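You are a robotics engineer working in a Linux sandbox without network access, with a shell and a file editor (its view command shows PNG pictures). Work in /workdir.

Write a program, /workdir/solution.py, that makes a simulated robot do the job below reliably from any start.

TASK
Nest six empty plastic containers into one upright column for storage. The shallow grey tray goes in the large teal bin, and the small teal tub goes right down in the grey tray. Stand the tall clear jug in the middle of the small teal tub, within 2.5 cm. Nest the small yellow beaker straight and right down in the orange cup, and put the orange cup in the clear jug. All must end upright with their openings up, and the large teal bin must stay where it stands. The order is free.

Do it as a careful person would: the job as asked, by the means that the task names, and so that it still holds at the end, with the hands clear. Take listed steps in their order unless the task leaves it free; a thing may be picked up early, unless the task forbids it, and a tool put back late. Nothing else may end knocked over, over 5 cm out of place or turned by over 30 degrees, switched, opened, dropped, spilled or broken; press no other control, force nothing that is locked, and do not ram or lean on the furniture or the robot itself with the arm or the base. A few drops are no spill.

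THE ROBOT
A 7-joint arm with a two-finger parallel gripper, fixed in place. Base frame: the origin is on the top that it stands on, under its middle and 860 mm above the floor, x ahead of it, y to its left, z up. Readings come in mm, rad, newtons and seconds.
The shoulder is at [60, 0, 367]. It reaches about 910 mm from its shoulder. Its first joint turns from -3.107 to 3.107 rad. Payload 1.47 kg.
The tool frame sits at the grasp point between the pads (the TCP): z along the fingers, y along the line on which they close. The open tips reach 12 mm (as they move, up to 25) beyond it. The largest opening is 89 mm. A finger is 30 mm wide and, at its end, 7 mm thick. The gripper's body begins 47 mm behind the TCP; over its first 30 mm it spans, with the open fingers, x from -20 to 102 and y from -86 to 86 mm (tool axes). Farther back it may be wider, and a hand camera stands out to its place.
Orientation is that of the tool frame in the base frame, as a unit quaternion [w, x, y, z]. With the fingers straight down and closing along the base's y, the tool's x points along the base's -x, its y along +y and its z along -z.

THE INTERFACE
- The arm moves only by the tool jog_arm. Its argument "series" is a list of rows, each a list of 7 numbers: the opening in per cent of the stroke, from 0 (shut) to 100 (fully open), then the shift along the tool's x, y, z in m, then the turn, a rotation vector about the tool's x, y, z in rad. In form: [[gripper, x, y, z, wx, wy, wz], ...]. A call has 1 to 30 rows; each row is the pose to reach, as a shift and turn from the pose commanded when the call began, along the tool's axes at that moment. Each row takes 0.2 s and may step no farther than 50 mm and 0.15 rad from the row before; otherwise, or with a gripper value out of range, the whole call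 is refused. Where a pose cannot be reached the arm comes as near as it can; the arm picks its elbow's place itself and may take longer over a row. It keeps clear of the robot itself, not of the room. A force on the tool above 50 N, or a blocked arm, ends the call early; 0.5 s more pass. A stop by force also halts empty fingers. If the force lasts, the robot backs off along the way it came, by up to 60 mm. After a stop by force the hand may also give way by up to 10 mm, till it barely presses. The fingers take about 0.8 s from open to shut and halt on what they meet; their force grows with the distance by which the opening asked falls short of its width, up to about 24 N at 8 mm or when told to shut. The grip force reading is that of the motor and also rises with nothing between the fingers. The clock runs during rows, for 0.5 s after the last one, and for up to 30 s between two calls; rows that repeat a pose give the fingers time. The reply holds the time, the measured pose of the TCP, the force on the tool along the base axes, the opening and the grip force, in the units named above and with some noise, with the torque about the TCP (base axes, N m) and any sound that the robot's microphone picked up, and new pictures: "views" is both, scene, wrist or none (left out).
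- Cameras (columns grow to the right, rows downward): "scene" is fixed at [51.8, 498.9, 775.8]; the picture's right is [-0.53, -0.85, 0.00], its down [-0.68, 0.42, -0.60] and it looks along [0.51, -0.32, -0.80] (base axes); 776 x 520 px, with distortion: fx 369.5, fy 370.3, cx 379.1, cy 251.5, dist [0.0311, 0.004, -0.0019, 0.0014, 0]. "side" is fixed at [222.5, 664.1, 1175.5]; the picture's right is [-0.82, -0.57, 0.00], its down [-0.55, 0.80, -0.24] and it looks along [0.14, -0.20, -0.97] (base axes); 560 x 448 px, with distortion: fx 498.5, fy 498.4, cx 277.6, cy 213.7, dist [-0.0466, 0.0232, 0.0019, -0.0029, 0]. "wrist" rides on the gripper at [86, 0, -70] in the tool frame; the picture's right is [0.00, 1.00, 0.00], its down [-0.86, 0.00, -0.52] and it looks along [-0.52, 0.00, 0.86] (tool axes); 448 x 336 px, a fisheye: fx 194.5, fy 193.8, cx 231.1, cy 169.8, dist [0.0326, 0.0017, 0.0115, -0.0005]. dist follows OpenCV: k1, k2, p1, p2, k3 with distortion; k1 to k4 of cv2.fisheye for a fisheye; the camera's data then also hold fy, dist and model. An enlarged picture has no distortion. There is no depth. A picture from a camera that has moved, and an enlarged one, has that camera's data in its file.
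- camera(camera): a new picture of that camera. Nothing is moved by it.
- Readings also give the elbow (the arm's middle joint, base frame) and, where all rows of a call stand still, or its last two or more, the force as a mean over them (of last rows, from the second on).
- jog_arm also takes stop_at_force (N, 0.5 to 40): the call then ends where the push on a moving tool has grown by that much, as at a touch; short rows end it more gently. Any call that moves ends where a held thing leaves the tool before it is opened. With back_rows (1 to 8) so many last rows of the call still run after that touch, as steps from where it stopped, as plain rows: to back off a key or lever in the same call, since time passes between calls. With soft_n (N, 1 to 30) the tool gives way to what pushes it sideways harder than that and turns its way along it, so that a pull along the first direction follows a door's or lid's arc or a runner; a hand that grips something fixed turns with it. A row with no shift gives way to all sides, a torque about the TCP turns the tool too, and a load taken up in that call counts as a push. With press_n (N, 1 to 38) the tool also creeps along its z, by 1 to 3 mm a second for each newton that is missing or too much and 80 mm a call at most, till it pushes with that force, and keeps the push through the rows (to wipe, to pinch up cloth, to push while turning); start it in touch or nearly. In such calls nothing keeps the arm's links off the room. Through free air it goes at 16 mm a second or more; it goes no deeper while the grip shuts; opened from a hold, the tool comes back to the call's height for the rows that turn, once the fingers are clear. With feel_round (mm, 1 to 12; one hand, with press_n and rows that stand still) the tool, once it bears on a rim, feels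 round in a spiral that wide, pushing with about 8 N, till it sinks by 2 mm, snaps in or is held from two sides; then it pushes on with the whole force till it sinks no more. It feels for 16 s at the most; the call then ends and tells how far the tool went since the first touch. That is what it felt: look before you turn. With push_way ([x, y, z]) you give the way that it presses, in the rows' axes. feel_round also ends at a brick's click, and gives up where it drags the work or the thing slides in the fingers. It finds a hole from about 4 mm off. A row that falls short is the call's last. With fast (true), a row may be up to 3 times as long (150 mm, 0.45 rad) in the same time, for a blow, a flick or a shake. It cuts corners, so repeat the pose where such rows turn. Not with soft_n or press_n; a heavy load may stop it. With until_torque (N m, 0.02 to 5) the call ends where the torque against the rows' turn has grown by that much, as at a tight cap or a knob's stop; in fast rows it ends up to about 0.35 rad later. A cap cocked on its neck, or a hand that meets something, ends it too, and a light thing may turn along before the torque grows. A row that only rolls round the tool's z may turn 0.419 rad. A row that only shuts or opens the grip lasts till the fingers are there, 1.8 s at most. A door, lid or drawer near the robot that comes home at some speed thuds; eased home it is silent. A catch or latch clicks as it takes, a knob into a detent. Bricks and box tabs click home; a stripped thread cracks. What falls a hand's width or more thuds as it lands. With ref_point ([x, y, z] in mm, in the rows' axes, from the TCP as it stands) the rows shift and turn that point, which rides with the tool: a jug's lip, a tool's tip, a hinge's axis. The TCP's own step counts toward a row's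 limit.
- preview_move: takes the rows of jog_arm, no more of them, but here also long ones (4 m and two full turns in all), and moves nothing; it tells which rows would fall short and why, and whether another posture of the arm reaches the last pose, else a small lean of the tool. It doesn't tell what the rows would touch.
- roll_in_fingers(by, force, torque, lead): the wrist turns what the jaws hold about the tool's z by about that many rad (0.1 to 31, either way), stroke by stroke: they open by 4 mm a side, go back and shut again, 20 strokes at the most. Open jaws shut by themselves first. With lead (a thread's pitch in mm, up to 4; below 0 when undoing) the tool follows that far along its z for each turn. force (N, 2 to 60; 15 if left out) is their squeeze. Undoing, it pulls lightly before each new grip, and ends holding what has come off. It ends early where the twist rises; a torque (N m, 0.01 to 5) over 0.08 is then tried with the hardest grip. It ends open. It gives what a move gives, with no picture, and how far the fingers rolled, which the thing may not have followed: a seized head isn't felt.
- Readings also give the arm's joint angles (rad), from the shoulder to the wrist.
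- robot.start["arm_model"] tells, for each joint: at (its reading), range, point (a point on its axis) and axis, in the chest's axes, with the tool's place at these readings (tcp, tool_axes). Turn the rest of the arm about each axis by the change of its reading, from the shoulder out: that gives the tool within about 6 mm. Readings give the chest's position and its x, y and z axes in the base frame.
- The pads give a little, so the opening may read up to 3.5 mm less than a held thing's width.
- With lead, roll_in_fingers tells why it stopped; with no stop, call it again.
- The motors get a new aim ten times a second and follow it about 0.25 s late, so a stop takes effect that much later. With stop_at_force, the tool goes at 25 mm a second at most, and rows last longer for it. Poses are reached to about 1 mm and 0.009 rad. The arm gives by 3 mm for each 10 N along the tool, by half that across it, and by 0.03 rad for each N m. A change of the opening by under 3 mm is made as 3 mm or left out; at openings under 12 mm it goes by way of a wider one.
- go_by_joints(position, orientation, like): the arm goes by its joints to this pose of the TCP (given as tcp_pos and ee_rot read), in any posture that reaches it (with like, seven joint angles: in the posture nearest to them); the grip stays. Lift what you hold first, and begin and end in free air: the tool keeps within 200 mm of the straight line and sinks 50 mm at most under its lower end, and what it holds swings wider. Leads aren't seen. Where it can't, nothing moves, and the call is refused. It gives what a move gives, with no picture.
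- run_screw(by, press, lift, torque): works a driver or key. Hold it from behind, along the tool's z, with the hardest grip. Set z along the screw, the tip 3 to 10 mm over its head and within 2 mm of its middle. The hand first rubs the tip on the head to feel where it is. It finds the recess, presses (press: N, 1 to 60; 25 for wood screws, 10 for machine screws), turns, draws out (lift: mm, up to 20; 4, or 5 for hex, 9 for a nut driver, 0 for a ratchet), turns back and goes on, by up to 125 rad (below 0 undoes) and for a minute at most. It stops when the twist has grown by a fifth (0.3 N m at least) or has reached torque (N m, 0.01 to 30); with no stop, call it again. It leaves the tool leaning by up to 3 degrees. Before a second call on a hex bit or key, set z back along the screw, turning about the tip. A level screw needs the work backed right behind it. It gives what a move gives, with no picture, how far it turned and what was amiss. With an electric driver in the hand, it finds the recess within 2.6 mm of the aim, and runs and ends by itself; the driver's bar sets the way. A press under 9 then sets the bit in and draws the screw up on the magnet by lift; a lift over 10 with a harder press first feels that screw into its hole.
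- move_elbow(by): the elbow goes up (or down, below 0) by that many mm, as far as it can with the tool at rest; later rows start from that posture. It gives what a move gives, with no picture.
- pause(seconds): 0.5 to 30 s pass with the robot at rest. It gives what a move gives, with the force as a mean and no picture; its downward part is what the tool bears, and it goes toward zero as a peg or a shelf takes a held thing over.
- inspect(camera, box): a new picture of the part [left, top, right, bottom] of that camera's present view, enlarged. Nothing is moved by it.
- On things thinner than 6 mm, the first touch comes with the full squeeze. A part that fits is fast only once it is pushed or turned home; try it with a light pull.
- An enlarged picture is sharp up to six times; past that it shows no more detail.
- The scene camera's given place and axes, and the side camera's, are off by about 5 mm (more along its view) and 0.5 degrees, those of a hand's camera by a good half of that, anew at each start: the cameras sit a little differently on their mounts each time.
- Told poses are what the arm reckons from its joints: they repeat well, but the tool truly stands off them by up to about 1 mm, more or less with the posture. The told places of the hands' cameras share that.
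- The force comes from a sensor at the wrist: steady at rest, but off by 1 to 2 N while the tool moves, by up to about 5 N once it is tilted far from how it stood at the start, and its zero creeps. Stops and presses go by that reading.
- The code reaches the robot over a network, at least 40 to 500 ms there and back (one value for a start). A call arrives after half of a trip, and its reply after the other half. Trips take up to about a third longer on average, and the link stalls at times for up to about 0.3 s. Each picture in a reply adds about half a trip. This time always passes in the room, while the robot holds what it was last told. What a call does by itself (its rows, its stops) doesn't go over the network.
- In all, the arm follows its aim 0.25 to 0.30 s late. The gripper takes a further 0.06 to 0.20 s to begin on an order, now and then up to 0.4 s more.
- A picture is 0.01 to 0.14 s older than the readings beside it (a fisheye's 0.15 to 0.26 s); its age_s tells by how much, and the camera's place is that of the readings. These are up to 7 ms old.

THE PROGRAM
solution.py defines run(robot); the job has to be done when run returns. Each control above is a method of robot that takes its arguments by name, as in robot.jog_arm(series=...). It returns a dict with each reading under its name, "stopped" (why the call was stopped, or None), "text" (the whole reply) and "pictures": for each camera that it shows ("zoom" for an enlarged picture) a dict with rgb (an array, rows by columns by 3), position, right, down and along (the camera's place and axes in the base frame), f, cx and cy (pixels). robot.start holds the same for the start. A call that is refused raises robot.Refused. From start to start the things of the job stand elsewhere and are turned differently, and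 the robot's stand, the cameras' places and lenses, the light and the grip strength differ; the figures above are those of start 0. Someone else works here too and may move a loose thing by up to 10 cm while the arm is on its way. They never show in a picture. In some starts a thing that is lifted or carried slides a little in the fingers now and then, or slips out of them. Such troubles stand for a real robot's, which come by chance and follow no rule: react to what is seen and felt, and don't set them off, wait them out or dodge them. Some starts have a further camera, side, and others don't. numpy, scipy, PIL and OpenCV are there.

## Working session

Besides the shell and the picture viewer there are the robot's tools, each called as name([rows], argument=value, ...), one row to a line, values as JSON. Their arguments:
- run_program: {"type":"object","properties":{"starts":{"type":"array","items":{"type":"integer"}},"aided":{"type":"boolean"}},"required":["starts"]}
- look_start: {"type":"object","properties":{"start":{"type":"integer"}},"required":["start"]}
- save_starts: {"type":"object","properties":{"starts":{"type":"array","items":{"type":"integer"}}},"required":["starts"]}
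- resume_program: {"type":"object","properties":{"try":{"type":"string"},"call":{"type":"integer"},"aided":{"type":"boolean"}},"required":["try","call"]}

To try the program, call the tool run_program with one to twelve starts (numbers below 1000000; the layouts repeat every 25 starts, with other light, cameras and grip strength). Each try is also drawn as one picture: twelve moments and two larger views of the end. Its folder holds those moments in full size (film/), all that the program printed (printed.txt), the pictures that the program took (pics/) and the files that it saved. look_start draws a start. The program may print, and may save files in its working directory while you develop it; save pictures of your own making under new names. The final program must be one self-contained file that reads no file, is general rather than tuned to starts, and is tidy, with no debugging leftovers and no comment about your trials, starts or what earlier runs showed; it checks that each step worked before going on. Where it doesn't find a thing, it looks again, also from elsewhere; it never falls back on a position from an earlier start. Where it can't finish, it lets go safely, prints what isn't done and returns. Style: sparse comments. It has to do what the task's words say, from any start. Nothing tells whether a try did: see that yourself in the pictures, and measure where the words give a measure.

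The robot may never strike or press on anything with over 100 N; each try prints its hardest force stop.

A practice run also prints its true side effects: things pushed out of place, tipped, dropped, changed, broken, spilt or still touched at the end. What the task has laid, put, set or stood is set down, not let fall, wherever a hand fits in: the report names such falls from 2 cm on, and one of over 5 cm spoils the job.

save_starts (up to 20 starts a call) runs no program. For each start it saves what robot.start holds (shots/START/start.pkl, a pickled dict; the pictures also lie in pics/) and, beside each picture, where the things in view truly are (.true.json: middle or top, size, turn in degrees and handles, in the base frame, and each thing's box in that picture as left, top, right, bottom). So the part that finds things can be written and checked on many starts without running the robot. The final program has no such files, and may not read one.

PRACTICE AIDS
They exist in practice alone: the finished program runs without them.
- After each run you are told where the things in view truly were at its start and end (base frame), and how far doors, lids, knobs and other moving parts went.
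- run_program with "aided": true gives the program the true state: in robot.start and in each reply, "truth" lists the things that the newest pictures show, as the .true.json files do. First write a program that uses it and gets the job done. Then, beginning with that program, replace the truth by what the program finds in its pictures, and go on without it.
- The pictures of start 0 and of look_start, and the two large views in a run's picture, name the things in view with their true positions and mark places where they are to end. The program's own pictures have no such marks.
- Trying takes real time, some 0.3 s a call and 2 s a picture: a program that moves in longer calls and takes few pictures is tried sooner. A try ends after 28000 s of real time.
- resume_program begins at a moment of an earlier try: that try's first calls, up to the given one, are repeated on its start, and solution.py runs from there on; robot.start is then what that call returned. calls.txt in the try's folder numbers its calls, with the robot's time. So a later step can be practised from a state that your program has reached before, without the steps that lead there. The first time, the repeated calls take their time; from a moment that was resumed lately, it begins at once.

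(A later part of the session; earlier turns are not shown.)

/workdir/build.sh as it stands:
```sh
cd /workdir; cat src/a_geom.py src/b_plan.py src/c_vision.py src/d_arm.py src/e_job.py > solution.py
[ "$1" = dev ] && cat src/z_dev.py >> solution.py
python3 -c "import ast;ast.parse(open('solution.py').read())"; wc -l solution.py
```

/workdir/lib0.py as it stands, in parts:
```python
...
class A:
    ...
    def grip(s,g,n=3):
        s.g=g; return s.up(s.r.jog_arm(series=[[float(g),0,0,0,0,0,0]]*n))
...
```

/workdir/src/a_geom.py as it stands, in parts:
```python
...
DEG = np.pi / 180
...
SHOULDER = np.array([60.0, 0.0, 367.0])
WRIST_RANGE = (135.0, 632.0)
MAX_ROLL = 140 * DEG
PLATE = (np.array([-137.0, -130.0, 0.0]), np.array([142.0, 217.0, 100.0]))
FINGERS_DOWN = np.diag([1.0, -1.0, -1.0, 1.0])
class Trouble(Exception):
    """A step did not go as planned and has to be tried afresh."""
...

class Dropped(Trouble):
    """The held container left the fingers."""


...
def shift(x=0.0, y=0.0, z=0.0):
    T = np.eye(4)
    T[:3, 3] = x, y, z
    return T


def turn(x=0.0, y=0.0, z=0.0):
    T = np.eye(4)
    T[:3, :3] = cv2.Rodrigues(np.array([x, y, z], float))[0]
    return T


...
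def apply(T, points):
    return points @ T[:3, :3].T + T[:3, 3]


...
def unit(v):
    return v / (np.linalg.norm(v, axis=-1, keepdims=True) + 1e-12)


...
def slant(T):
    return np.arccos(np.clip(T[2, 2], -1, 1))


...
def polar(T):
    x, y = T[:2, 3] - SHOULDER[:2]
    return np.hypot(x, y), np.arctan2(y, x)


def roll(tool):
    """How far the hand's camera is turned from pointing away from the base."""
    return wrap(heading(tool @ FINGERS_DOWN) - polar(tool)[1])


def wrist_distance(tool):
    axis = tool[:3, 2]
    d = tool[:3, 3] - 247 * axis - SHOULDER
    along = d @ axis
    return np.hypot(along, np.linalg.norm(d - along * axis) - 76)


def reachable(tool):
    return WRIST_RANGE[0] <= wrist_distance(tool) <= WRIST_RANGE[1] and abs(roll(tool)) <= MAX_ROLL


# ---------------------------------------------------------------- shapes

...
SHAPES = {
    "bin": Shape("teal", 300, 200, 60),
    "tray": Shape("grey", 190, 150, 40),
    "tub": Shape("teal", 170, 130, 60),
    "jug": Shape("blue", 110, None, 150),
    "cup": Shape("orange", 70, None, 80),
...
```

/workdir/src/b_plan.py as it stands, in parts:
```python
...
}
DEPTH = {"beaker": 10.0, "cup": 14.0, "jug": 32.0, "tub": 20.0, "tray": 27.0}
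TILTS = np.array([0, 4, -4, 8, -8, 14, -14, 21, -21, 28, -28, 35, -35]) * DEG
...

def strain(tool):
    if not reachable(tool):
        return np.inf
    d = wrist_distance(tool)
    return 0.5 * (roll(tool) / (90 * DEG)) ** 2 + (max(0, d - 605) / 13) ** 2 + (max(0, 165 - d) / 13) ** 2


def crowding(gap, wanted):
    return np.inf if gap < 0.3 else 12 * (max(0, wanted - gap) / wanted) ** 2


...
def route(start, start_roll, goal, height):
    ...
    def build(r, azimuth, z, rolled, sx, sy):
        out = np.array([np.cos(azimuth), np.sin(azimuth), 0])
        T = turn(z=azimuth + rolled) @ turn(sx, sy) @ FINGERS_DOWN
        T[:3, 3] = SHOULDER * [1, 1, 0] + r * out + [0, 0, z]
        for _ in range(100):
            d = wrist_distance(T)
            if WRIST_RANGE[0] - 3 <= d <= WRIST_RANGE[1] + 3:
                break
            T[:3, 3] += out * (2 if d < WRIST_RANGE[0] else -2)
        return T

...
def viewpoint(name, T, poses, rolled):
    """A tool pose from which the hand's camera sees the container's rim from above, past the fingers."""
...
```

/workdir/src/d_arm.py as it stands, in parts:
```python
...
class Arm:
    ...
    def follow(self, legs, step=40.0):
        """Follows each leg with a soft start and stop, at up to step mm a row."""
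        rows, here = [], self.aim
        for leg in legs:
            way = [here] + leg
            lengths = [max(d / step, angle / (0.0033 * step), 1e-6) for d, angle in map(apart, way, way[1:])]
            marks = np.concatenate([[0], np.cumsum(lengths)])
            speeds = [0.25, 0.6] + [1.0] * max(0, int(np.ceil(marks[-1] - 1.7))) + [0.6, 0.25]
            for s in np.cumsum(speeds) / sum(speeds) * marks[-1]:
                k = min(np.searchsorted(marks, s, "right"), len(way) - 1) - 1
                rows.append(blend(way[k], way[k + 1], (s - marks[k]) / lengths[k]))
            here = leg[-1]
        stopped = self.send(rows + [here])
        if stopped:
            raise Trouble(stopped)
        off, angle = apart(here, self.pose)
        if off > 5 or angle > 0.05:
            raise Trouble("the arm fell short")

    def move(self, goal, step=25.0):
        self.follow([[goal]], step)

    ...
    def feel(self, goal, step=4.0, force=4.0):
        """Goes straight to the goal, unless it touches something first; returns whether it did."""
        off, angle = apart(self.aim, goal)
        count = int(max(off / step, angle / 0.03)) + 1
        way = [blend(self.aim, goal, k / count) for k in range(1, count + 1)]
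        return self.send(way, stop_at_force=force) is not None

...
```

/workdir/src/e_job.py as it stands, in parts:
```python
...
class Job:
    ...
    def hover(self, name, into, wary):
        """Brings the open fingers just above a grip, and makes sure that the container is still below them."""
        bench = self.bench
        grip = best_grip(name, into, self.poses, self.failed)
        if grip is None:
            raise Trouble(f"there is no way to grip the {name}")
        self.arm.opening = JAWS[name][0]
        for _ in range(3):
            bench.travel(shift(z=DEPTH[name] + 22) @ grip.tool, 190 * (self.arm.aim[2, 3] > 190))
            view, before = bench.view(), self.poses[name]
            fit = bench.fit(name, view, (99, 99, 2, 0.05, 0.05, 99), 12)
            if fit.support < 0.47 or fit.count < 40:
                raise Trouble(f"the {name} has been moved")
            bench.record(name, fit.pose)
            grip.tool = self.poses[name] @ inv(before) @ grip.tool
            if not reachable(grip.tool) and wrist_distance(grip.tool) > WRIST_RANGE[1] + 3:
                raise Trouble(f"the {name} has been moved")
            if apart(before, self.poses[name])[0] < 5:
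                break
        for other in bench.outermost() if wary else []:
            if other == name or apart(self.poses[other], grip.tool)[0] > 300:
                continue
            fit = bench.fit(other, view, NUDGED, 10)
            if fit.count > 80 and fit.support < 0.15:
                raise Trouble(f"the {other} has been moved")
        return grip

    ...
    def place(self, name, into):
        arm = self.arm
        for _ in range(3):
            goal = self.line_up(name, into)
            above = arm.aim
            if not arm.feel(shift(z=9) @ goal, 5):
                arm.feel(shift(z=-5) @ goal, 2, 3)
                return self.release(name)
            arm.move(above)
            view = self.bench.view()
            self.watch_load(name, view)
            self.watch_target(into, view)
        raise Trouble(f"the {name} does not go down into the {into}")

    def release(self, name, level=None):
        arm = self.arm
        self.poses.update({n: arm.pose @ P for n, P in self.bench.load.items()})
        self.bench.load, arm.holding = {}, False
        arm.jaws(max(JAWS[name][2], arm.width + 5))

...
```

```bash
cd /workdir
python3 - <<'E'
p='src/a_geom.py'; s=open(p).read()
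old=s[s.index("def wrist_distance"):s.index("# ---------------------------------------------------------------- shapes")]
new='''def posture(tool):
    """How far the wrist is from the shoulder, and how far the elbow leans out behind the shoulder."""
    axis = tool[:3, 2]
    wrist = tool[:3, 3] - 247 * axis - SHOULDER
    wrist -= 76 * unit(wrist - (wrist @ axis) * axis)
    d = np.linalg.norm(wrist)
    bend = np.arccos(np.clip((UPPER_ARM ** 2 + d ** 2 - FOREARM ** 2) / (2 * UPPER_ARM * d), -1, 1))
    return d, -UPPER_ARM * np.cos(np.arcsin(wrist[2] / d) + bend)


'''
s=s.replace(old,new)
s=s.replace("WRIST_RANGE = (135.0, 632.0)\n","UPPER_ARM, FOREARM = 298.0, 351.0\nWRIST_RANGE = (135.0, 632.0)\nELBOW_ROOM = 165.0\n")
s=s.replace('''class Dropped(''','''class Short(Trouble):
    """The arm did not get to where it was sent."""


class Dropped(''')
open(p,'w').write(s)
p='src/b_plan.py'; s=open(p).read()
old=s[s.index("def strain"):s.index("def crowding")]
new='''def strain(tool):
    """How near a pose is to the arm's limits; infinite beyond them."""
    (d, back), rolled = posture(tool), roll(tool)
    if not WRIST_RANGE[0] <= d <= WRIST_RANGE[1] or back > ELBOW_ROOM or abs(rolled) > MAX_ROLL:
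        return np.inf
    return 0.5 * (rolled / (90 * DEG)) ** 2 + (max(0, d - 605, 165 - d) / 13) ** 2 + (max(0, back - 120) / 30) ** 2


'''
s=s.replace(old,new)
s=s.replace('''            d = wrist_distance(T)
            if WRIST_RANGE[0] - 3 <= d <= WRIST_RANGE[1] + 3:
                break
            T[:3, 3] += out * (2 if d < WRIST_RANGE[0] else -2)
''','''            d, back = posture(T)
            if WRIST_RANGE[0] - 3 <= d <= WRIST_RANGE[1] + 3 and back <= ELBOW_ROOM + 3:
                break
            T[:3, 3] += out * (-2 if d > WRIST_RANGE[1] else 2)
''')
s=s.replace('"cup": 14.0','"cup": 13.0')
open(p,'w').write(s)
p='src/d_arm.py'; s=open(p).read()
s=s.replace('raise Trouble("the arm fell short")','raise Short("the arm fell short")')
open(p,'w').write(s)
p='src/e_job.py'; s=open(p).read()
s=s.replace("if not reachable(grip.tool) and wrist_distance(grip.tool) > WRIST_RANGE[1] + 3:","if posture(grip.tool)[0] > WRIST_RANGE[1] + 3:")
s=s.replace('''                arm.feel(shift(z=-5) @ goal, 2, 3)
                return self.release(name)
''','''                # In the jug the hand would touch first, and its knuckles need room to spread.
                tight = name == "cup"
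                if arm.feel(shift(z=-2 if tight else -5) @ goal, 2, 3) and tight:
                    arm.move(shift(z=2) @ arm.aim)
                return self.release(name)
''')
open(p,'w').write(s)
p='src/z_dev.py'; s=open(p).read()
s=s.replace("LOG=[];","def wrist_distance(T): return posture(T)[0]\nLOG=[];")
open(p,'w').write(s)
s=open('dev.py').read()
if 'def wrist_distance' not in s: open('dev.py','a').write("def wrist_distance(T): return posture(T)[0]\n")
E
cat > t_view.py <<'E'
from dev import *
for name in ('beaker','cup','jug','tub'):
  for r in (110,130,160,200,250,300,350,420):
    T=shift(60+r*.7,-r*.7); out='%s %d'%(name,r)
    for rolled in (0,1.6):
      try:
        v=viewpoint(name,T,{name:T},rolled); eye=apply(v,np.array([86,0,-70.])); s=unit(apply(T,np.array([0,0,SHAPES[name].height]))-eye)
        out+=' | r%.0f z%.0f tilt%.0f sight %.0f dist %.0f wd %.0f back %.0f'%(polar(v)[0],v[2,3],slant(v@FINGERS_DOWN)/DEG,np.arccos(-s[2])/DEG,np.linalg.norm(apply(T,np.array([0,0,SHAPES[name].height]))-eye),*posture(v))
      except NoWay: out+=' | none'
    print(out)
print(posture(shift(440,0,450)@turn(y=-5*DEG)@FINGERS_DOWN))
E
python3 t_view.py
```

```text
beaker 110 | r117 z226 tilt30 sight 34 dist 210 wd 207 back 143 | r174 z200 tilt20 sight 20 dist 210 wd 203 back 117
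beaker 130 | r137 z226 tilt30 sight 34 dist 210 wd 224 back 117 | r181 z204 tilt15 sight 15 dist 210 wd 193 back 140
beaker 160 | r153 z227 tilt25 sight 29 dist 210 wd 221 back 127 | r209 z204 tilt15 sight 15 dist 210 wd 218 back 101
beaker 200 | r179 z225 tilt20 sight 24 dist 210 wd 224 back 123 | r224 z209 tilt5 sight 6 dist 210 wd 193 back 139
beaker 250 | r216 z216 tilt10 sight 18 dist 210 wd 212 back 126 | r260 z209 tilt0 sight 4 dist 210 wd 204 back 114
beaker 300 | r238 z215 tilt5 sight 9 dist 210 wd 210 back 123 | r307 z209 tilt0 sight 4 dist 210 wd 248 back 55
beaker 350 | r278 z202 tilt5 sight 3 dist 210 wd 196 back 105 | r356 z209 tilt0 sight 4 dist 210 wd 294 back 3
beaker 420 | r333 z203 tilt5 sight 1 dist 210 wd 247 back 38 | r424 z209 tilt0 sight 4 dist 210 wd 359 back -61
cup 110 | r117 z236 tilt30 sight 34 dist 210 wd 213 back 149 | r174 z210 tilt20 sight 20 dist 210 wd 207 back 125
cup 130 | r137 z236 tilt30 sight 34 dist 210 wd 229 back 123 | r181 z214 tilt15 sight 15 dist 210 wd 198 back 147
cup 160 | r153 z237 tilt25 sight 29 dist 210 wd 226 back 133 | r209 z214 tilt15 sight 15 dist 210 wd 223 back 109
cup 200 | r179 z235 tilt20 sight 24 dist 210 wd 230 back 129 | r235 z217 tilt10 sight 11 dist 210 wd 228 back 104
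cup 250 | r216 z226 tilt10 sight 18 dist 210 wd 217 back 133 | r260 z219 tilt0 sight 4 dist 210 wd 209 back 122
cup 300 | r238 z225 tilt5 sight 9 dist 210 wd 215 back 130 | r307 z219 tilt0 sight 4 dist 210 wd 252 back 62
cup 350 | r278 z212 tilt5 sight 3 dist 210 wd 200 back 114 | r356 z219 tilt0 sight 4 dist 210 wd 297 back 10
cup 420 | r333 z213 tilt5 sight 1 dist 210 wd 250 back 47 | r424 z219 tilt0 sight 4 dist 210 wd 362 back -55
jug 110 | r171 z429 tilt25 sight 29 dist 350 wd 379 back 140 | r184 z276 tilt25 sight 25 dist 210 wd 269 back 119
jug 130 | r191 z429 tilt25 sight 29 dist 350 wd 390 back 122 | r192 z280 tilt20 sight 20 dist 210 wd 263 back 137
jug 160 | r172 z342 tilt25 sight 29 dist 250 wd 310 back 142 | r209 z284 tilt15 sight 15 dist 210 wd 263 back 144
jug 200 | r195 z342 tilt20 sight 24 dist 250 wd 312 back 142 | r235 z287 tilt10 sight 11 dist 210 wd 268 back 138
jug 250 | r215 z303 tilt15 sight 19 dist 210 wd 283 back 139 | r271 z289 tilt5 sight 6 dist 210 wd 278 back 121
jug 300 | r251 z300 tilt10 sight 14 dist 210 wd 289 back 122 | r307 z289 tilt0 sight 4 dist 210 wd 287 back 102
jug 350 | r290 z288 tilt0 sight 8 dist 210 wd 272 back 121 | r356 z289 tilt0 sight 4 dist 210 wd 327 back 48
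jug 420 | r333 z283 tilt5 sight 1 dist 210 wd 282 back 91 | r424 z289 tilt0 sight 4 dist 210 wd 387 back -21
tub 110 | r175 z346 tilt25 sight 29 dist 358 wd 316 back 139 | r187 z253 tilt20 sight 21 dist 278 wd 244 back 130
tub 130 | r175 z311 tilt25 sight 29 dist 318 wd 291 back 134 | r206 z253 tilt20 sight 21 dist 278 wd 260 back 107
tub 160 | r184 z269 tilt20 sight 28 dist 278 wd 254 back 138 | r218 z258 tilt15 sight 17 dist 278 wd 255 back 121
tub 200 | r206 z271 tilt15 sight 23 dist 278 wd 254 back 140 | r240 z262 tilt10 sight 13 dist 278 wd 256 back 123
tub 250 | r237 z271 tilt10 sight 18 dist 278 wd 260 back 129 | r271 z265 tilt5 sight 9 dist 278 wd 263 back 111
tub 300 | r268 z269 tilt5 sight 13 dist 278 wd 264 back 116 | r302 z266 tilt0 sight 8 dist 278 wd 269 back 97
tub 350 | r301 z259 tilt5 sight 7 dist 278 wd 242 back 117 | r351 z266 tilt0 sight 8 dist 278 wd 311 back 43
tub 420 | r351 z261 tilt5 sight 3 dist 278 wd 286 back 59 | r420 z266 tilt0 sight 8 dist 278 wd 373 back -27
(np.float64(428.8581774553026), np.float64(66.77524736268762))
```

```bash
cd /workdir && cat build.sh && wc -l src/*.py && cat src/a_geom.py src/b_plan.py
```

```text
cd /workdir; cat src/a_geom.py src/b_plan.py src/c_vision.py src/d_arm.py src/e_job.py > solution.py
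[ "$1" = dev ] && cat src/z_dev.py >> solution.py
python3 -c "import ast;ast.parse(open('solution.py').read())"; wc -l solution.py
  229 src/a_geom.py
  233 src/b_plan.py
  236 src/c_vision.py
   91 src/d_arm.py
  375 src/e_job.py
  105 src/x_aided.py
   60 src/z_dev.py
 1329 total
"""Nest six containers: beaker in cup, cup in jug, tray in bin, tub in tray, jug in tub.

Lengths are in mm and poses are 4x4 matrices in the base frame. A container's
frame sits at the middle of its underside, with z towards its opening.
"""
from contextlib import suppress
from functools import lru_cache
from itertools import product

import cv2
import numpy as np
from scipy.linalg import eigvalsh
from scipy.ndimage import correlate1d, maximum_filter1d
from scipy.spatial.transform import Rotation

DEG = np.pi / 180
WALL = 3.0
FLOOR = 4.0
TAPER = 3 * DEG
STROKE = 89.0
SHOULDER = np.array([60.0, 0.0, 367.0])
UPPER_ARM, FOREARM = 298.0, 351.0
WRIST_RANGE = (135.0, 632.0)
ELBOW_ROOM = 165.0
MAX_ROLL = 140 * DEG
PLATE = (np.array([-137.0, -130.0, 0.0]), np.array([142.0, 217.0, 100.0]))
FINGERS_DOWN = np.diag([1.0, -1.0, -1.0, 1.0])


class Trouble(Exception):
    """A step did not go as planned and has to be tried afresh."""


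class NoWay(Trouble):
    """No clear pose or route was found."""


class Short(Trouble):
    """The arm did not get to where it was sent."""


class Dropped(Trouble):
    """The held container left the fingers."""


class Lost(Exception):
    """The job cannot go on."""


# ---------------------------------------------------------------- poses

def shift(x=0.0, y=0.0, z=0.0):
    T = np.eye(4)
    T[:3, 3] = x, y, z
    return T


def turn(x=0.0, y=0.0, z=0.0):
    T = np.eye(4)
    T[:3, :3] = cv2.Rodrigues(np.array([x, y, z], float))[0]
    return T


def inv(T):
    return np.linalg.inv(T)


def apply(T, points):
    return points @ T[:3, :3].T + T[:3, 3]


def rotvec(T):
    return Rotation.from_matrix(T[:3, :3]).as_rotvec()


def wrap(angle):
    return (angle + np.pi) % (2 * np.pi) - np.pi


def unit(v):
    return v / (np.linalg.norm(v, axis=-1, keepdims=True) + 1e-12)


def apart(A, B):
    """Distance and angle between two poses."""
    return np.linalg.norm(A[:3, 3] - B[:3, 3]), np.linalg.norm(rotvec(inv(A) @ B))


def slant(T):
    return np.arccos(np.clip(T[2, 2], -1, 1))


def heading(T):
    """The turn about the vertical that is left when the slant is taken out."""
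    return np.arctan2(T[1, 0] - T[0, 1], T[0, 0] + T[1, 1])


def polar(T):
    x, y = T[:2, 3] - SHOULDER[:2]
    return np.hypot(x, y), np.arctan2(y, x)


def roll(tool):
    """How far the hand's camera is turned from pointing away from the base."""
    return wrap(heading(tool @ FINGERS_DOWN) - polar(tool)[1])


def posture(tool):
    """How far the wrist is from the shoulder, and how far the elbow leans out behind the shoulder."""
    axis = tool[:3, 2]
    wrist = tool[:3, 3] - 247 * axis - SHOULDER
    wrist -= 76 * unit(wrist - (wrist @ axis) * axis)
    d = np.linalg.norm(wrist)
    bend = np.arccos(np.clip((UPPER_ARM ** 2 + d ** 2 - FOREARM ** 2) / (2 * UPPER_ARM * d), -1, 1))
    return d, -UPPER_ARM * np.cos(np.arcsin(wrist[2] / d) + bend)


# ---------------------------------------------------------------- shapes

class Shape:
    """An open container: a rounded box, or a tapered round one if it has no width."""

    def __init__(self, colour, length, width, height):
        self.colour, self.height = colour, height
        self.round = width is None
        self.half = np.array([length, width or length]) / 2
        self.corner = length / 2 if self.round else 7.0
        self.taper = np.tan(TAPER) if self.round else 0.0
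        self.wall = WALL + 0.05 * self.corner if self.round else WALL
        self.span = self.corner if self.round else np.linalg.norm(self.half)
        self.surface = np.vstack([self.ring(z, self.taper * (z - height), 12)[0]
                                  for z in np.linspace(0, height, 2 + height // 30)])

    def ring(self, z, grow=0.0, spacing=4.0):
        """Points round the outline at height z, and their outward normals."""
        if self.round:
            a = np.linspace(0, 2 * np.pi, int(2 * np.pi * self.corner / spacing), endpoint=False)
            normals = np.stack([np.cos(a), np.sin(a), 0 * a], 1)
            return normals * (self.corner + grow) + [0, 0, z], normals
        points, normals = [], []
        for k in range(4):
            out, along = turn(z=k * np.pi / 2)[:3, :2].T
            reach = self.half[1 - k % 2] - self.corner + min(grow, 0)
            for s in np.linspace(-reach, reach, int(2 * reach / spacing) + 1):
                points.append(out * (self.half[k % 2] + grow) + along * s + [0, 0, z])
                normals.append(out)
        return np.array(points), np.array(normals)

    def outside(self, points):
        """Level distance of points from the outer wall; negative within it."""
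        q = np.abs(points[..., :2]) - (self.half - self.corner)
        d = np.linalg.norm(np.maximum(q, 0), axis=-1) + np.minimum(q.max(-1), 0) - self.corner
        return d + self.taper * (self.height - np.clip(points[..., 2], 0, self.height))

    def distance(self, points):
        d, z = self.outside(points), points[..., 2]

        def slab(side, top):
            up = np.abs(z - top / 2) - top / 2
            return np.hypot(np.maximum(side, 0), np.maximum(up, 0)) + np.minimum(np.maximum(side, up), 0)

        return np.minimum(slab(np.abs(d + self.wall / 2) - self.wall / 2, self.height), slab(d, FLOOR))


SHAPES = {
    "bin": Shape("teal", 300, 200, 60),
    "tray": Shape("grey", 190, 150, 40),
    "tub": Shape("teal", 170, 130, 60),
    "jug": Shape("blue", 110, None, 150),
    "cup": Shape("orange", 70, None, 80),
    "beaker": Shape("yellow", 60, None, 70),
}
STEPS = [("beaker", "cup"), ("cup", "jug"), ("tray", "bin"), ("tub", "tray"), ("jug", "tub")]


def linkage(opening):
    """Angle of a knuckle, and y and z of the joint that carries its finger."""
    angle = np.arcsin((opening / 2 - 9) / 55)
    return angle, 35 + 55 * np.sin(angle), 55 * np.cos(angle) - 90.9


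def tip(opening):
    return linkage(opening)[2] + 60.5


@lru_cache(maxsize=None)
def hand_points(opening):
    """Points on the surface of the hand, in the tool frame."""
    def line(a, b, spacing):
        return np.linspace(a, b, int(np.linalg.norm(np.subtract(a, b)) / spacing) + 2)

    angle, y, z = linkage(opening)
    bend = [(35 + 55.5 * np.sin(angle + a), 55.5 * np.cos(angle + a) - 90.9) for a in (0.42, 0.52)]
    profiles = [((-15, 0, 15), [(y - 26, z + 20), (y - 26, z + 60.5), (y - 19.7, z + 60.5), (y - 19.7, z + 20)]),
                ((-8, 8), [(y - 13.5, z + 50), (y - 13.5, z + 20), (y - 10, z + 18.5), (y + 4, z + 4),
                           *bend, (45, -90)])]
    half = [(x, *p) for xs, corners in profiles for x in xs
            for a, b in zip(corners, corners[1:]) for p in line(a, b, 5)]
    for depth, dx, dy in ((-47, 17, 42), (-55, 20, 49), (-80, 25, 50), (-110, 31, 48), (-150, 38, 38),
                          (-200, 42, 42), (-250, 45, 45)):
        corners = [(-dx, 0), (-dx, dy - 6), (6 - dx, dy), (dx - 6, dy), (dx, dy - 6), (dx, 0)]
        half += [(*p, depth) for a, b in zip(corners, corners[1:]) for p in line(a, b, 15)]
    brackets = [((-52, -80), (-52, -125)), ((-30, -80), (-52, -80)), ((70, -78), (100, -60)),
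                ((100, -60), (116, -88)), ((70, -78), (85, -104)), ((85, -95), (35, -130))]
    half += [(p[0], w, p[1]) for a, b in brackets for p in line(a, b, 10) for w in (5, 16)]
    half = np.array(half)
    return np.vstack([half, half * [1, -1, 1]])


def clearance(points, poses):
    """Least distance from the points to the containers and the robot's stand."""
    low, high = PLATE
    beyond = np.maximum(low - points, points - high)
    least = (np.linalg.norm(np.maximum(beyond, 0), axis=1) + np.minimum(beyond.max(1), 0)).min()
    least = min(least, np.hypot(*(points[:, :2] - SHOULDER[:2]).T).min() - 60)
    for name, T in poses.items():
        shape = SHAPES[name]
        local = (points - T[:3, 3]) @ T[:3, :3]
        local = local[(local[:, 2] < shape.height + 60) & (np.abs(local[:, :2]).max(1) < shape.half[0] + 60)]
        if len(local):
            least = min(least, shape.distance(local).min())
    return min(least, 60.0)


def hand_clearance(tool, opening, poses):
    """Clearance of the hand on its way straight down to this pose."""
    points = apply(tool, hand_points(round(opening)))
    return min(4 * (points[:, 2].min() - 3), clearance(np.vstack([points + [0, 0, h] for h in (0, 12, 30)]), poses))


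# ---------------------------------------------------------------- planning

class Grip:
    """A way to take a container: the tool's pose as it shuts, and its pose in the container's frame."""

    def __init__(self, tool, hold, cost):
        self.tool, self.hold, self.cost = tool, hold, cost


# Per container: the opening to approach with, the widths of a good grip, and the opening to let go with.
JAWS = {
    "beaker": (78, (54, 62), 65),
    "cup": (27, (5, 17), 18),
    "jug": (32, (1.5, 9), 16),
    "tub": (26, (1.5, 5.5), 12),
    "tray": (28, (1.5, 5.5), 12),
}
DEPTH = {"beaker": 10.0, "cup": 13.0, "jug": 32.0, "tub": 20.0, "tray": 27.0}
TILTS = np.array([0, 4, -4, 8, -8, 14, -14, 21, -21, 28, -28, 35, -35]) * DEG
TURNS = np.arange(0, 360, 15) * DEG


def fingers(depth, tilt, width, flip=0):
    """The tool with its tips this far below a rim, tilted about the line on which they close."""
    return shift(z=-depth) @ turn(y=tilt) @ turn(z=flip * np.pi) @ FINGERS_DOWN @ shift(z=-tip(width))


def strain(tool):
    """How near a pose is to the arm's limits; infinite beyond them."""
    (d, back), rolled = posture(tool), roll(tool)
    if not WRIST_RANGE[0] <= d <= WRIST_RANGE[1] or back > ELBOW_ROOM or abs(rolled) > MAX_ROLL:
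        return np.inf
    return 0.5 * (rolled / (90 * DEG)) ** 2 + (max(0, d - 605, 165 - d) / 13) ** 2 + (max(0, back - 120) / 30) ** 2


def crowding(gap, wanted):
    return np.inf if gap < 0.3 else 12 * (max(0, wanted - gap) / wanted) ** 2


def grips(name, T):
    shape, depth = SHAPES[name], DEPTH[name]
    if name == "beaker":
        for tilt in TILTS:
            hold = shift(z=shape.height) @ fingers(depth, tilt, 58)
            for yaw in TURNS:
                yield Grip(T @ turn(z=yaw) @ hold, hold, (tilt / (8 * DEG)) ** 2)
    elif shape.round:
        radius = 28.5 if name == "cup" else shape.corner - 3
        for tilt, flip in product(TILTS, (0, 1)):
            hold = shift(0, -radius, shape.height) @ turn(x=TAPER) @ fingers(depth, tilt, 5, flip)
            for yaw in TURNS:
                yield Grip(T @ turn(z=yaw) @ hold, hold, (tilt / ((5 if name == "cup" else 12) * DEG)) ** 2)
    else:
        # A leaning hand tips the box up on its near edge as it shuts, which adds reach.
        for k, s, flip, tilt, lean in product(range(4), range(-60, 61, 15), (0, 1), np.arange(-42, 43, 7) * DEG,
                                              np.arange(0, 41, 5) * DEG):
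            corner = 15 * np.sin(abs(tilt))
            deep = min(depth - corner * (0.3 if name == "tray" else 0.6),
                       shape.height - corner - (4 + (JAWS[name][0] / 2 + 6) * np.sin(lean)) / np.cos(lean))
            if deep < 13 or abs(s) > shape.half[k % 2] - 28:
                continue
            foot = turn(z=k * np.pi / 2) @ shift(s, shape.half[1 - k % 2] - WALL / 2)
            upright = shift(z=shape.height) @ fingers(deep, tilt, WALL, flip)
            tipped = shift(y=(deep / 2 - shape.height) * np.sin(lean)) @ turn(x=-lean)
            cost = (s / 25) ** 2 + (tilt / (16 * DEG)) ** 2 + (lean / (12 * DEG)) ** 2 + ((depth - deep) / 5) ** 2
            yield Grip(T @ foot @ tipped @ upright, foot @ upright, cost)


def lowest_in_jug(hold):
    """The lowest pose of the held cup in the jug's frame, leaning so that the hand follows it in."""
    points = np.vstack([SHAPES["cup"].surface, apply(hold, hand_points(JAWS["cup"][2]))])
    points = points[points[:, 2] < 200]
    jug, options = SHAPES["jug"], []
    for lean, side in product((8, 10, 12), range(-4, 8)):
        T = shift(0, side, 80) @ turn(x=-lean * DEG) @ shift(z=-40)
        placed, drop = apply(T, points), 0
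        while (gap := jug.distance(placed - [0, 0, drop + 1]).min()) > 1.2:
            drop += max(1, int(gap - 1.2))
        options.append((drop, -abs(side - 3), shift(z=-drop) @ T))
    return max(options, key=lambda option: option[:2])[2]


def seats(name, into, hold, poses):
    """Poses in which the held container may be let go, each with a cost."""
    floor = poses[into] @ shift(z=FLOOR)
    if name == "tray":
        for u, v, flip in product(range(-42, 43, 7), (0, 6, -6, 12, -12), (0, np.pi)):
            T = floor @ shift(u, v) @ turn(z=flip)
            yield T, (u / 40) ** 2 + (v / 9) ** 2 + max(0, polar(T)[0] - 680) / 20
    elif name == "tub":
        for flip in (0, np.pi):
            yield floor @ turn(z=flip), 0.0
    else:
        inner = shift(z=FLOOR)
        if name == "cup":
            inner = lowest_in_jug(hold)
        elif name == "beaker":
            lowest = apply(hold, hand_points(58))[:, 2].min()
            inner = shift(z=max(FLOOR, SHAPES["cup"].height - lowest))
        for yaw in TURNS:
            yield poses[into] @ turn(z=yaw) @ inner, 0.0


def best_seat(name, into, hold, poses, near=None):
    """The cheapest seat, as (cost, pose of the container).

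    Given the tool's present pose as near, seats close to it are favoured and may lean a little for reach.
    """
    snug = name in ("cup", "beaker")
    others = {n: T for n, T in poses.items() if n != name and not (snug and n == into)}
    ranked = []
    for (T, cost), lean in product(seats(name, into, hold, poses), (0,) if snug or near is None else (0, 2, 4)):
        azimuth = polar(T)[1]
        T = T @ turn(*T[:3, :3].T @ [np.sin(azimuth), -np.cos(azimuth), 0] * lean * DEG)
        cost += lean ** 2 + strain(T @ hold) + strain(shift(z=70) @ T @ hold)
        if near is not None:
            cost += 0.3 * (roll(T @ hold) - roll(near)) ** 2
        ranked.append((cost, T))
    best = (np.inf, None)
    for cost, T in sorted(ranked, key=lambda entry: entry[0]):
        if cost >= best[0]:
            break
        cost += crowding(hand_clearance(T @ hold, JAWS[name][2], others), 14 if snug else 8)
        if cost < best[0]:
            best = (cost, T)
    return best


def best_grip(name, into, poses, failed):
    """The cheapest grip that also lets the container be seated; failed ones are avoided."""
    others = {n: T for n, T in poses.items() if n != name and not holds(name, n, poses)}
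    ranked = []
    for grip in grips(name, poses[name]):
        grip.cost += strain(grip.tool)
        if grip.cost < np.inf:
            near = [apart(grip.tool, tool) for tool in failed]
            grip.cost += 6 * sum(d < 25 and angle < 0.4 for d, angle in near)
            ranked.append(grip)
    best, best_cost, seat_costs = None, np.inf, {}
    for grip in sorted(ranked, key=lambda g: g.cost):
        if grip.cost >= best_cost:
            break
        cost = grip.cost + crowding(hand_clearance(grip.tool, JAWS[name][0], others), 14)
        cost += crowding(hand_clearance(grip.tool, JAWS[name][0], {name: poses[name]}), 5)
        if cost >= best_cost:
            continue
        key = grip.hold.round(3).tobytes()
        if key not in seat_costs:
            seat_costs[key] = best_seat(name, into, grip.hold, poses)[0]
        if cost + seat_costs[key] < best_cost:
            best, best_cost = grip, cost + seat_costs[key]
    return best


def holds(outer, inner, poses):
    """Whether one container stands within another, directly or not."""
    if outer == inner or outer not in poses or inner not in poses:
        return False
    local = (inv(poses[outer]) @ poses[inner])[:3, 3]
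    return SHAPES[inner].span < SHAPES[outer].span and SHAPES[outer].outside(local) < -15 and -8 < local[2] < 40


def route(start, start_roll, goal, height):
    """Three legs, up, across and down, that swing round the base at no less than this height."""
    def parts(T, rolled):
        r, azimuth = polar(T)
        level = T @ FINGERS_DOWN
        swing = rotvec(turn(z=-heading(level)) @ level)
        return np.array([r, azimuth, T[2, 3], rolled, swing[0], swing[1]])

    def build(r, azimuth, z, rolled, sx, sy):
        out = np.array([np.cos(azimuth), np.sin(azimuth), 0])
        T = turn(z=azimuth + rolled) @ turn(sx, sy) @ FINGERS_DOWN
        T[:3, 3] = SHOULDER * [1, 1, 0] + r * out + [0, 0, z]
        for _ in range(100):
            d, back = posture(T)
            if WRIST_RANGE[0] - 3 <= d <= WRIST_RANGE[1] + 3 and back <= ELBOW_ROOM + 3:
                break
            T[:3, 3] += out * (-2 if d > WRIST_RANGE[1] else 2)
        return T

    a, b = parts(start, start_roll), parts(goal, roll(goal))
    over_a, over_b = a.copy(), b.copy()
    over_a[2], over_b[2] = max(a[2], height), max(b[2], height)
    legs = []
    for p, q in ((a, over_a), (over_a, over_b), (over_b, b)):
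        size = np.abs((q - p) * [1, max(p[0], q[0]), 1, 150, 250, 250]).max()
        if size > 0.01:
            legs.append([build(*(p + (q - p) * t)) for t in np.linspace(0, 1, int(size / 20) + 2)[1:]])
    return legs


def safe_route(start, start_roll, goal, points, poses, least_height=0.0):
    """The lowest route on which these points, which ride with the tool, stay clear."""
    def gap(T):
        placed = apply(T, points)
        return min(clearance(placed, poses), placed[:, 2].min() - 5)

    wanted = min(25.0, gap(start) - 2, gap(goal) - 2)
    lowest = max(least_height, min(start[2, 3], goal[2, 3]))
    for height in np.arange(lowest, 480, 15):
        legs = route(start, start_roll, goal, height)
        way = [T for leg in legs for T in leg]
        if all(gap(T) >= (wanted if min(level_gap(T, start), level_gap(T, goal)) < 30 else 25) for T in way):
            return legs
    raise NoWay("there is no clear way")


def level_gap(A, B):
    return np.linalg.norm((A - B)[:2, 3]) + 100 * apart(A, B)[1]


def viewpoint(name, T, poses, rolled):
    """A tool pose from which the hand's camera sees the container's rim from above, past the fingers."""
    shape = SHAPES[name]
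    rim = apply(T, np.array([0, 0, shape.height]))
    out = turn(z=polar(T)[1])
    options = []
    for distance in (max(210, 2.6 * shape.span) + extra for extra in (0, 40, 80, 140)):
        spread = np.arctan(shape.span / distance)
        for tilt, aside in product(np.arange(-30, 46, 5) * DEG, np.arange(4, 37, 4) * DEG):
            tool = out @ turn(y=-tilt) @ turn(z=rolled) @ FINGERS_DOWN
            sight = tool[:3, :3] @ [-np.sin(aside), 0, np.cos(aside)]
            tool[:3, 3] = rim - distance * sight - tool[:3, :3] @ [86, 0, -70]
            cost = (np.arccos(-sight[2]) / (15 * DEG)) ** 2 + distance / 60 + (tilt / (30 * DEG)) ** 2
            cost += (max(0, aside + spread - 38 * DEG) + 3 * max(0, spread - aside - 15 * DEG)) / (4 * DEG)
            options.append((cost + strain(tool), tool))
    for cost, tool in sorted(options, key=lambda option: option[0]):
        if cost < np.inf and tool[2, 3] > 195 and hand_clearance(tool, STROKE, poses) > 30:
            return tool
    raise NoWay(f"the {name} cannot be viewed")
```

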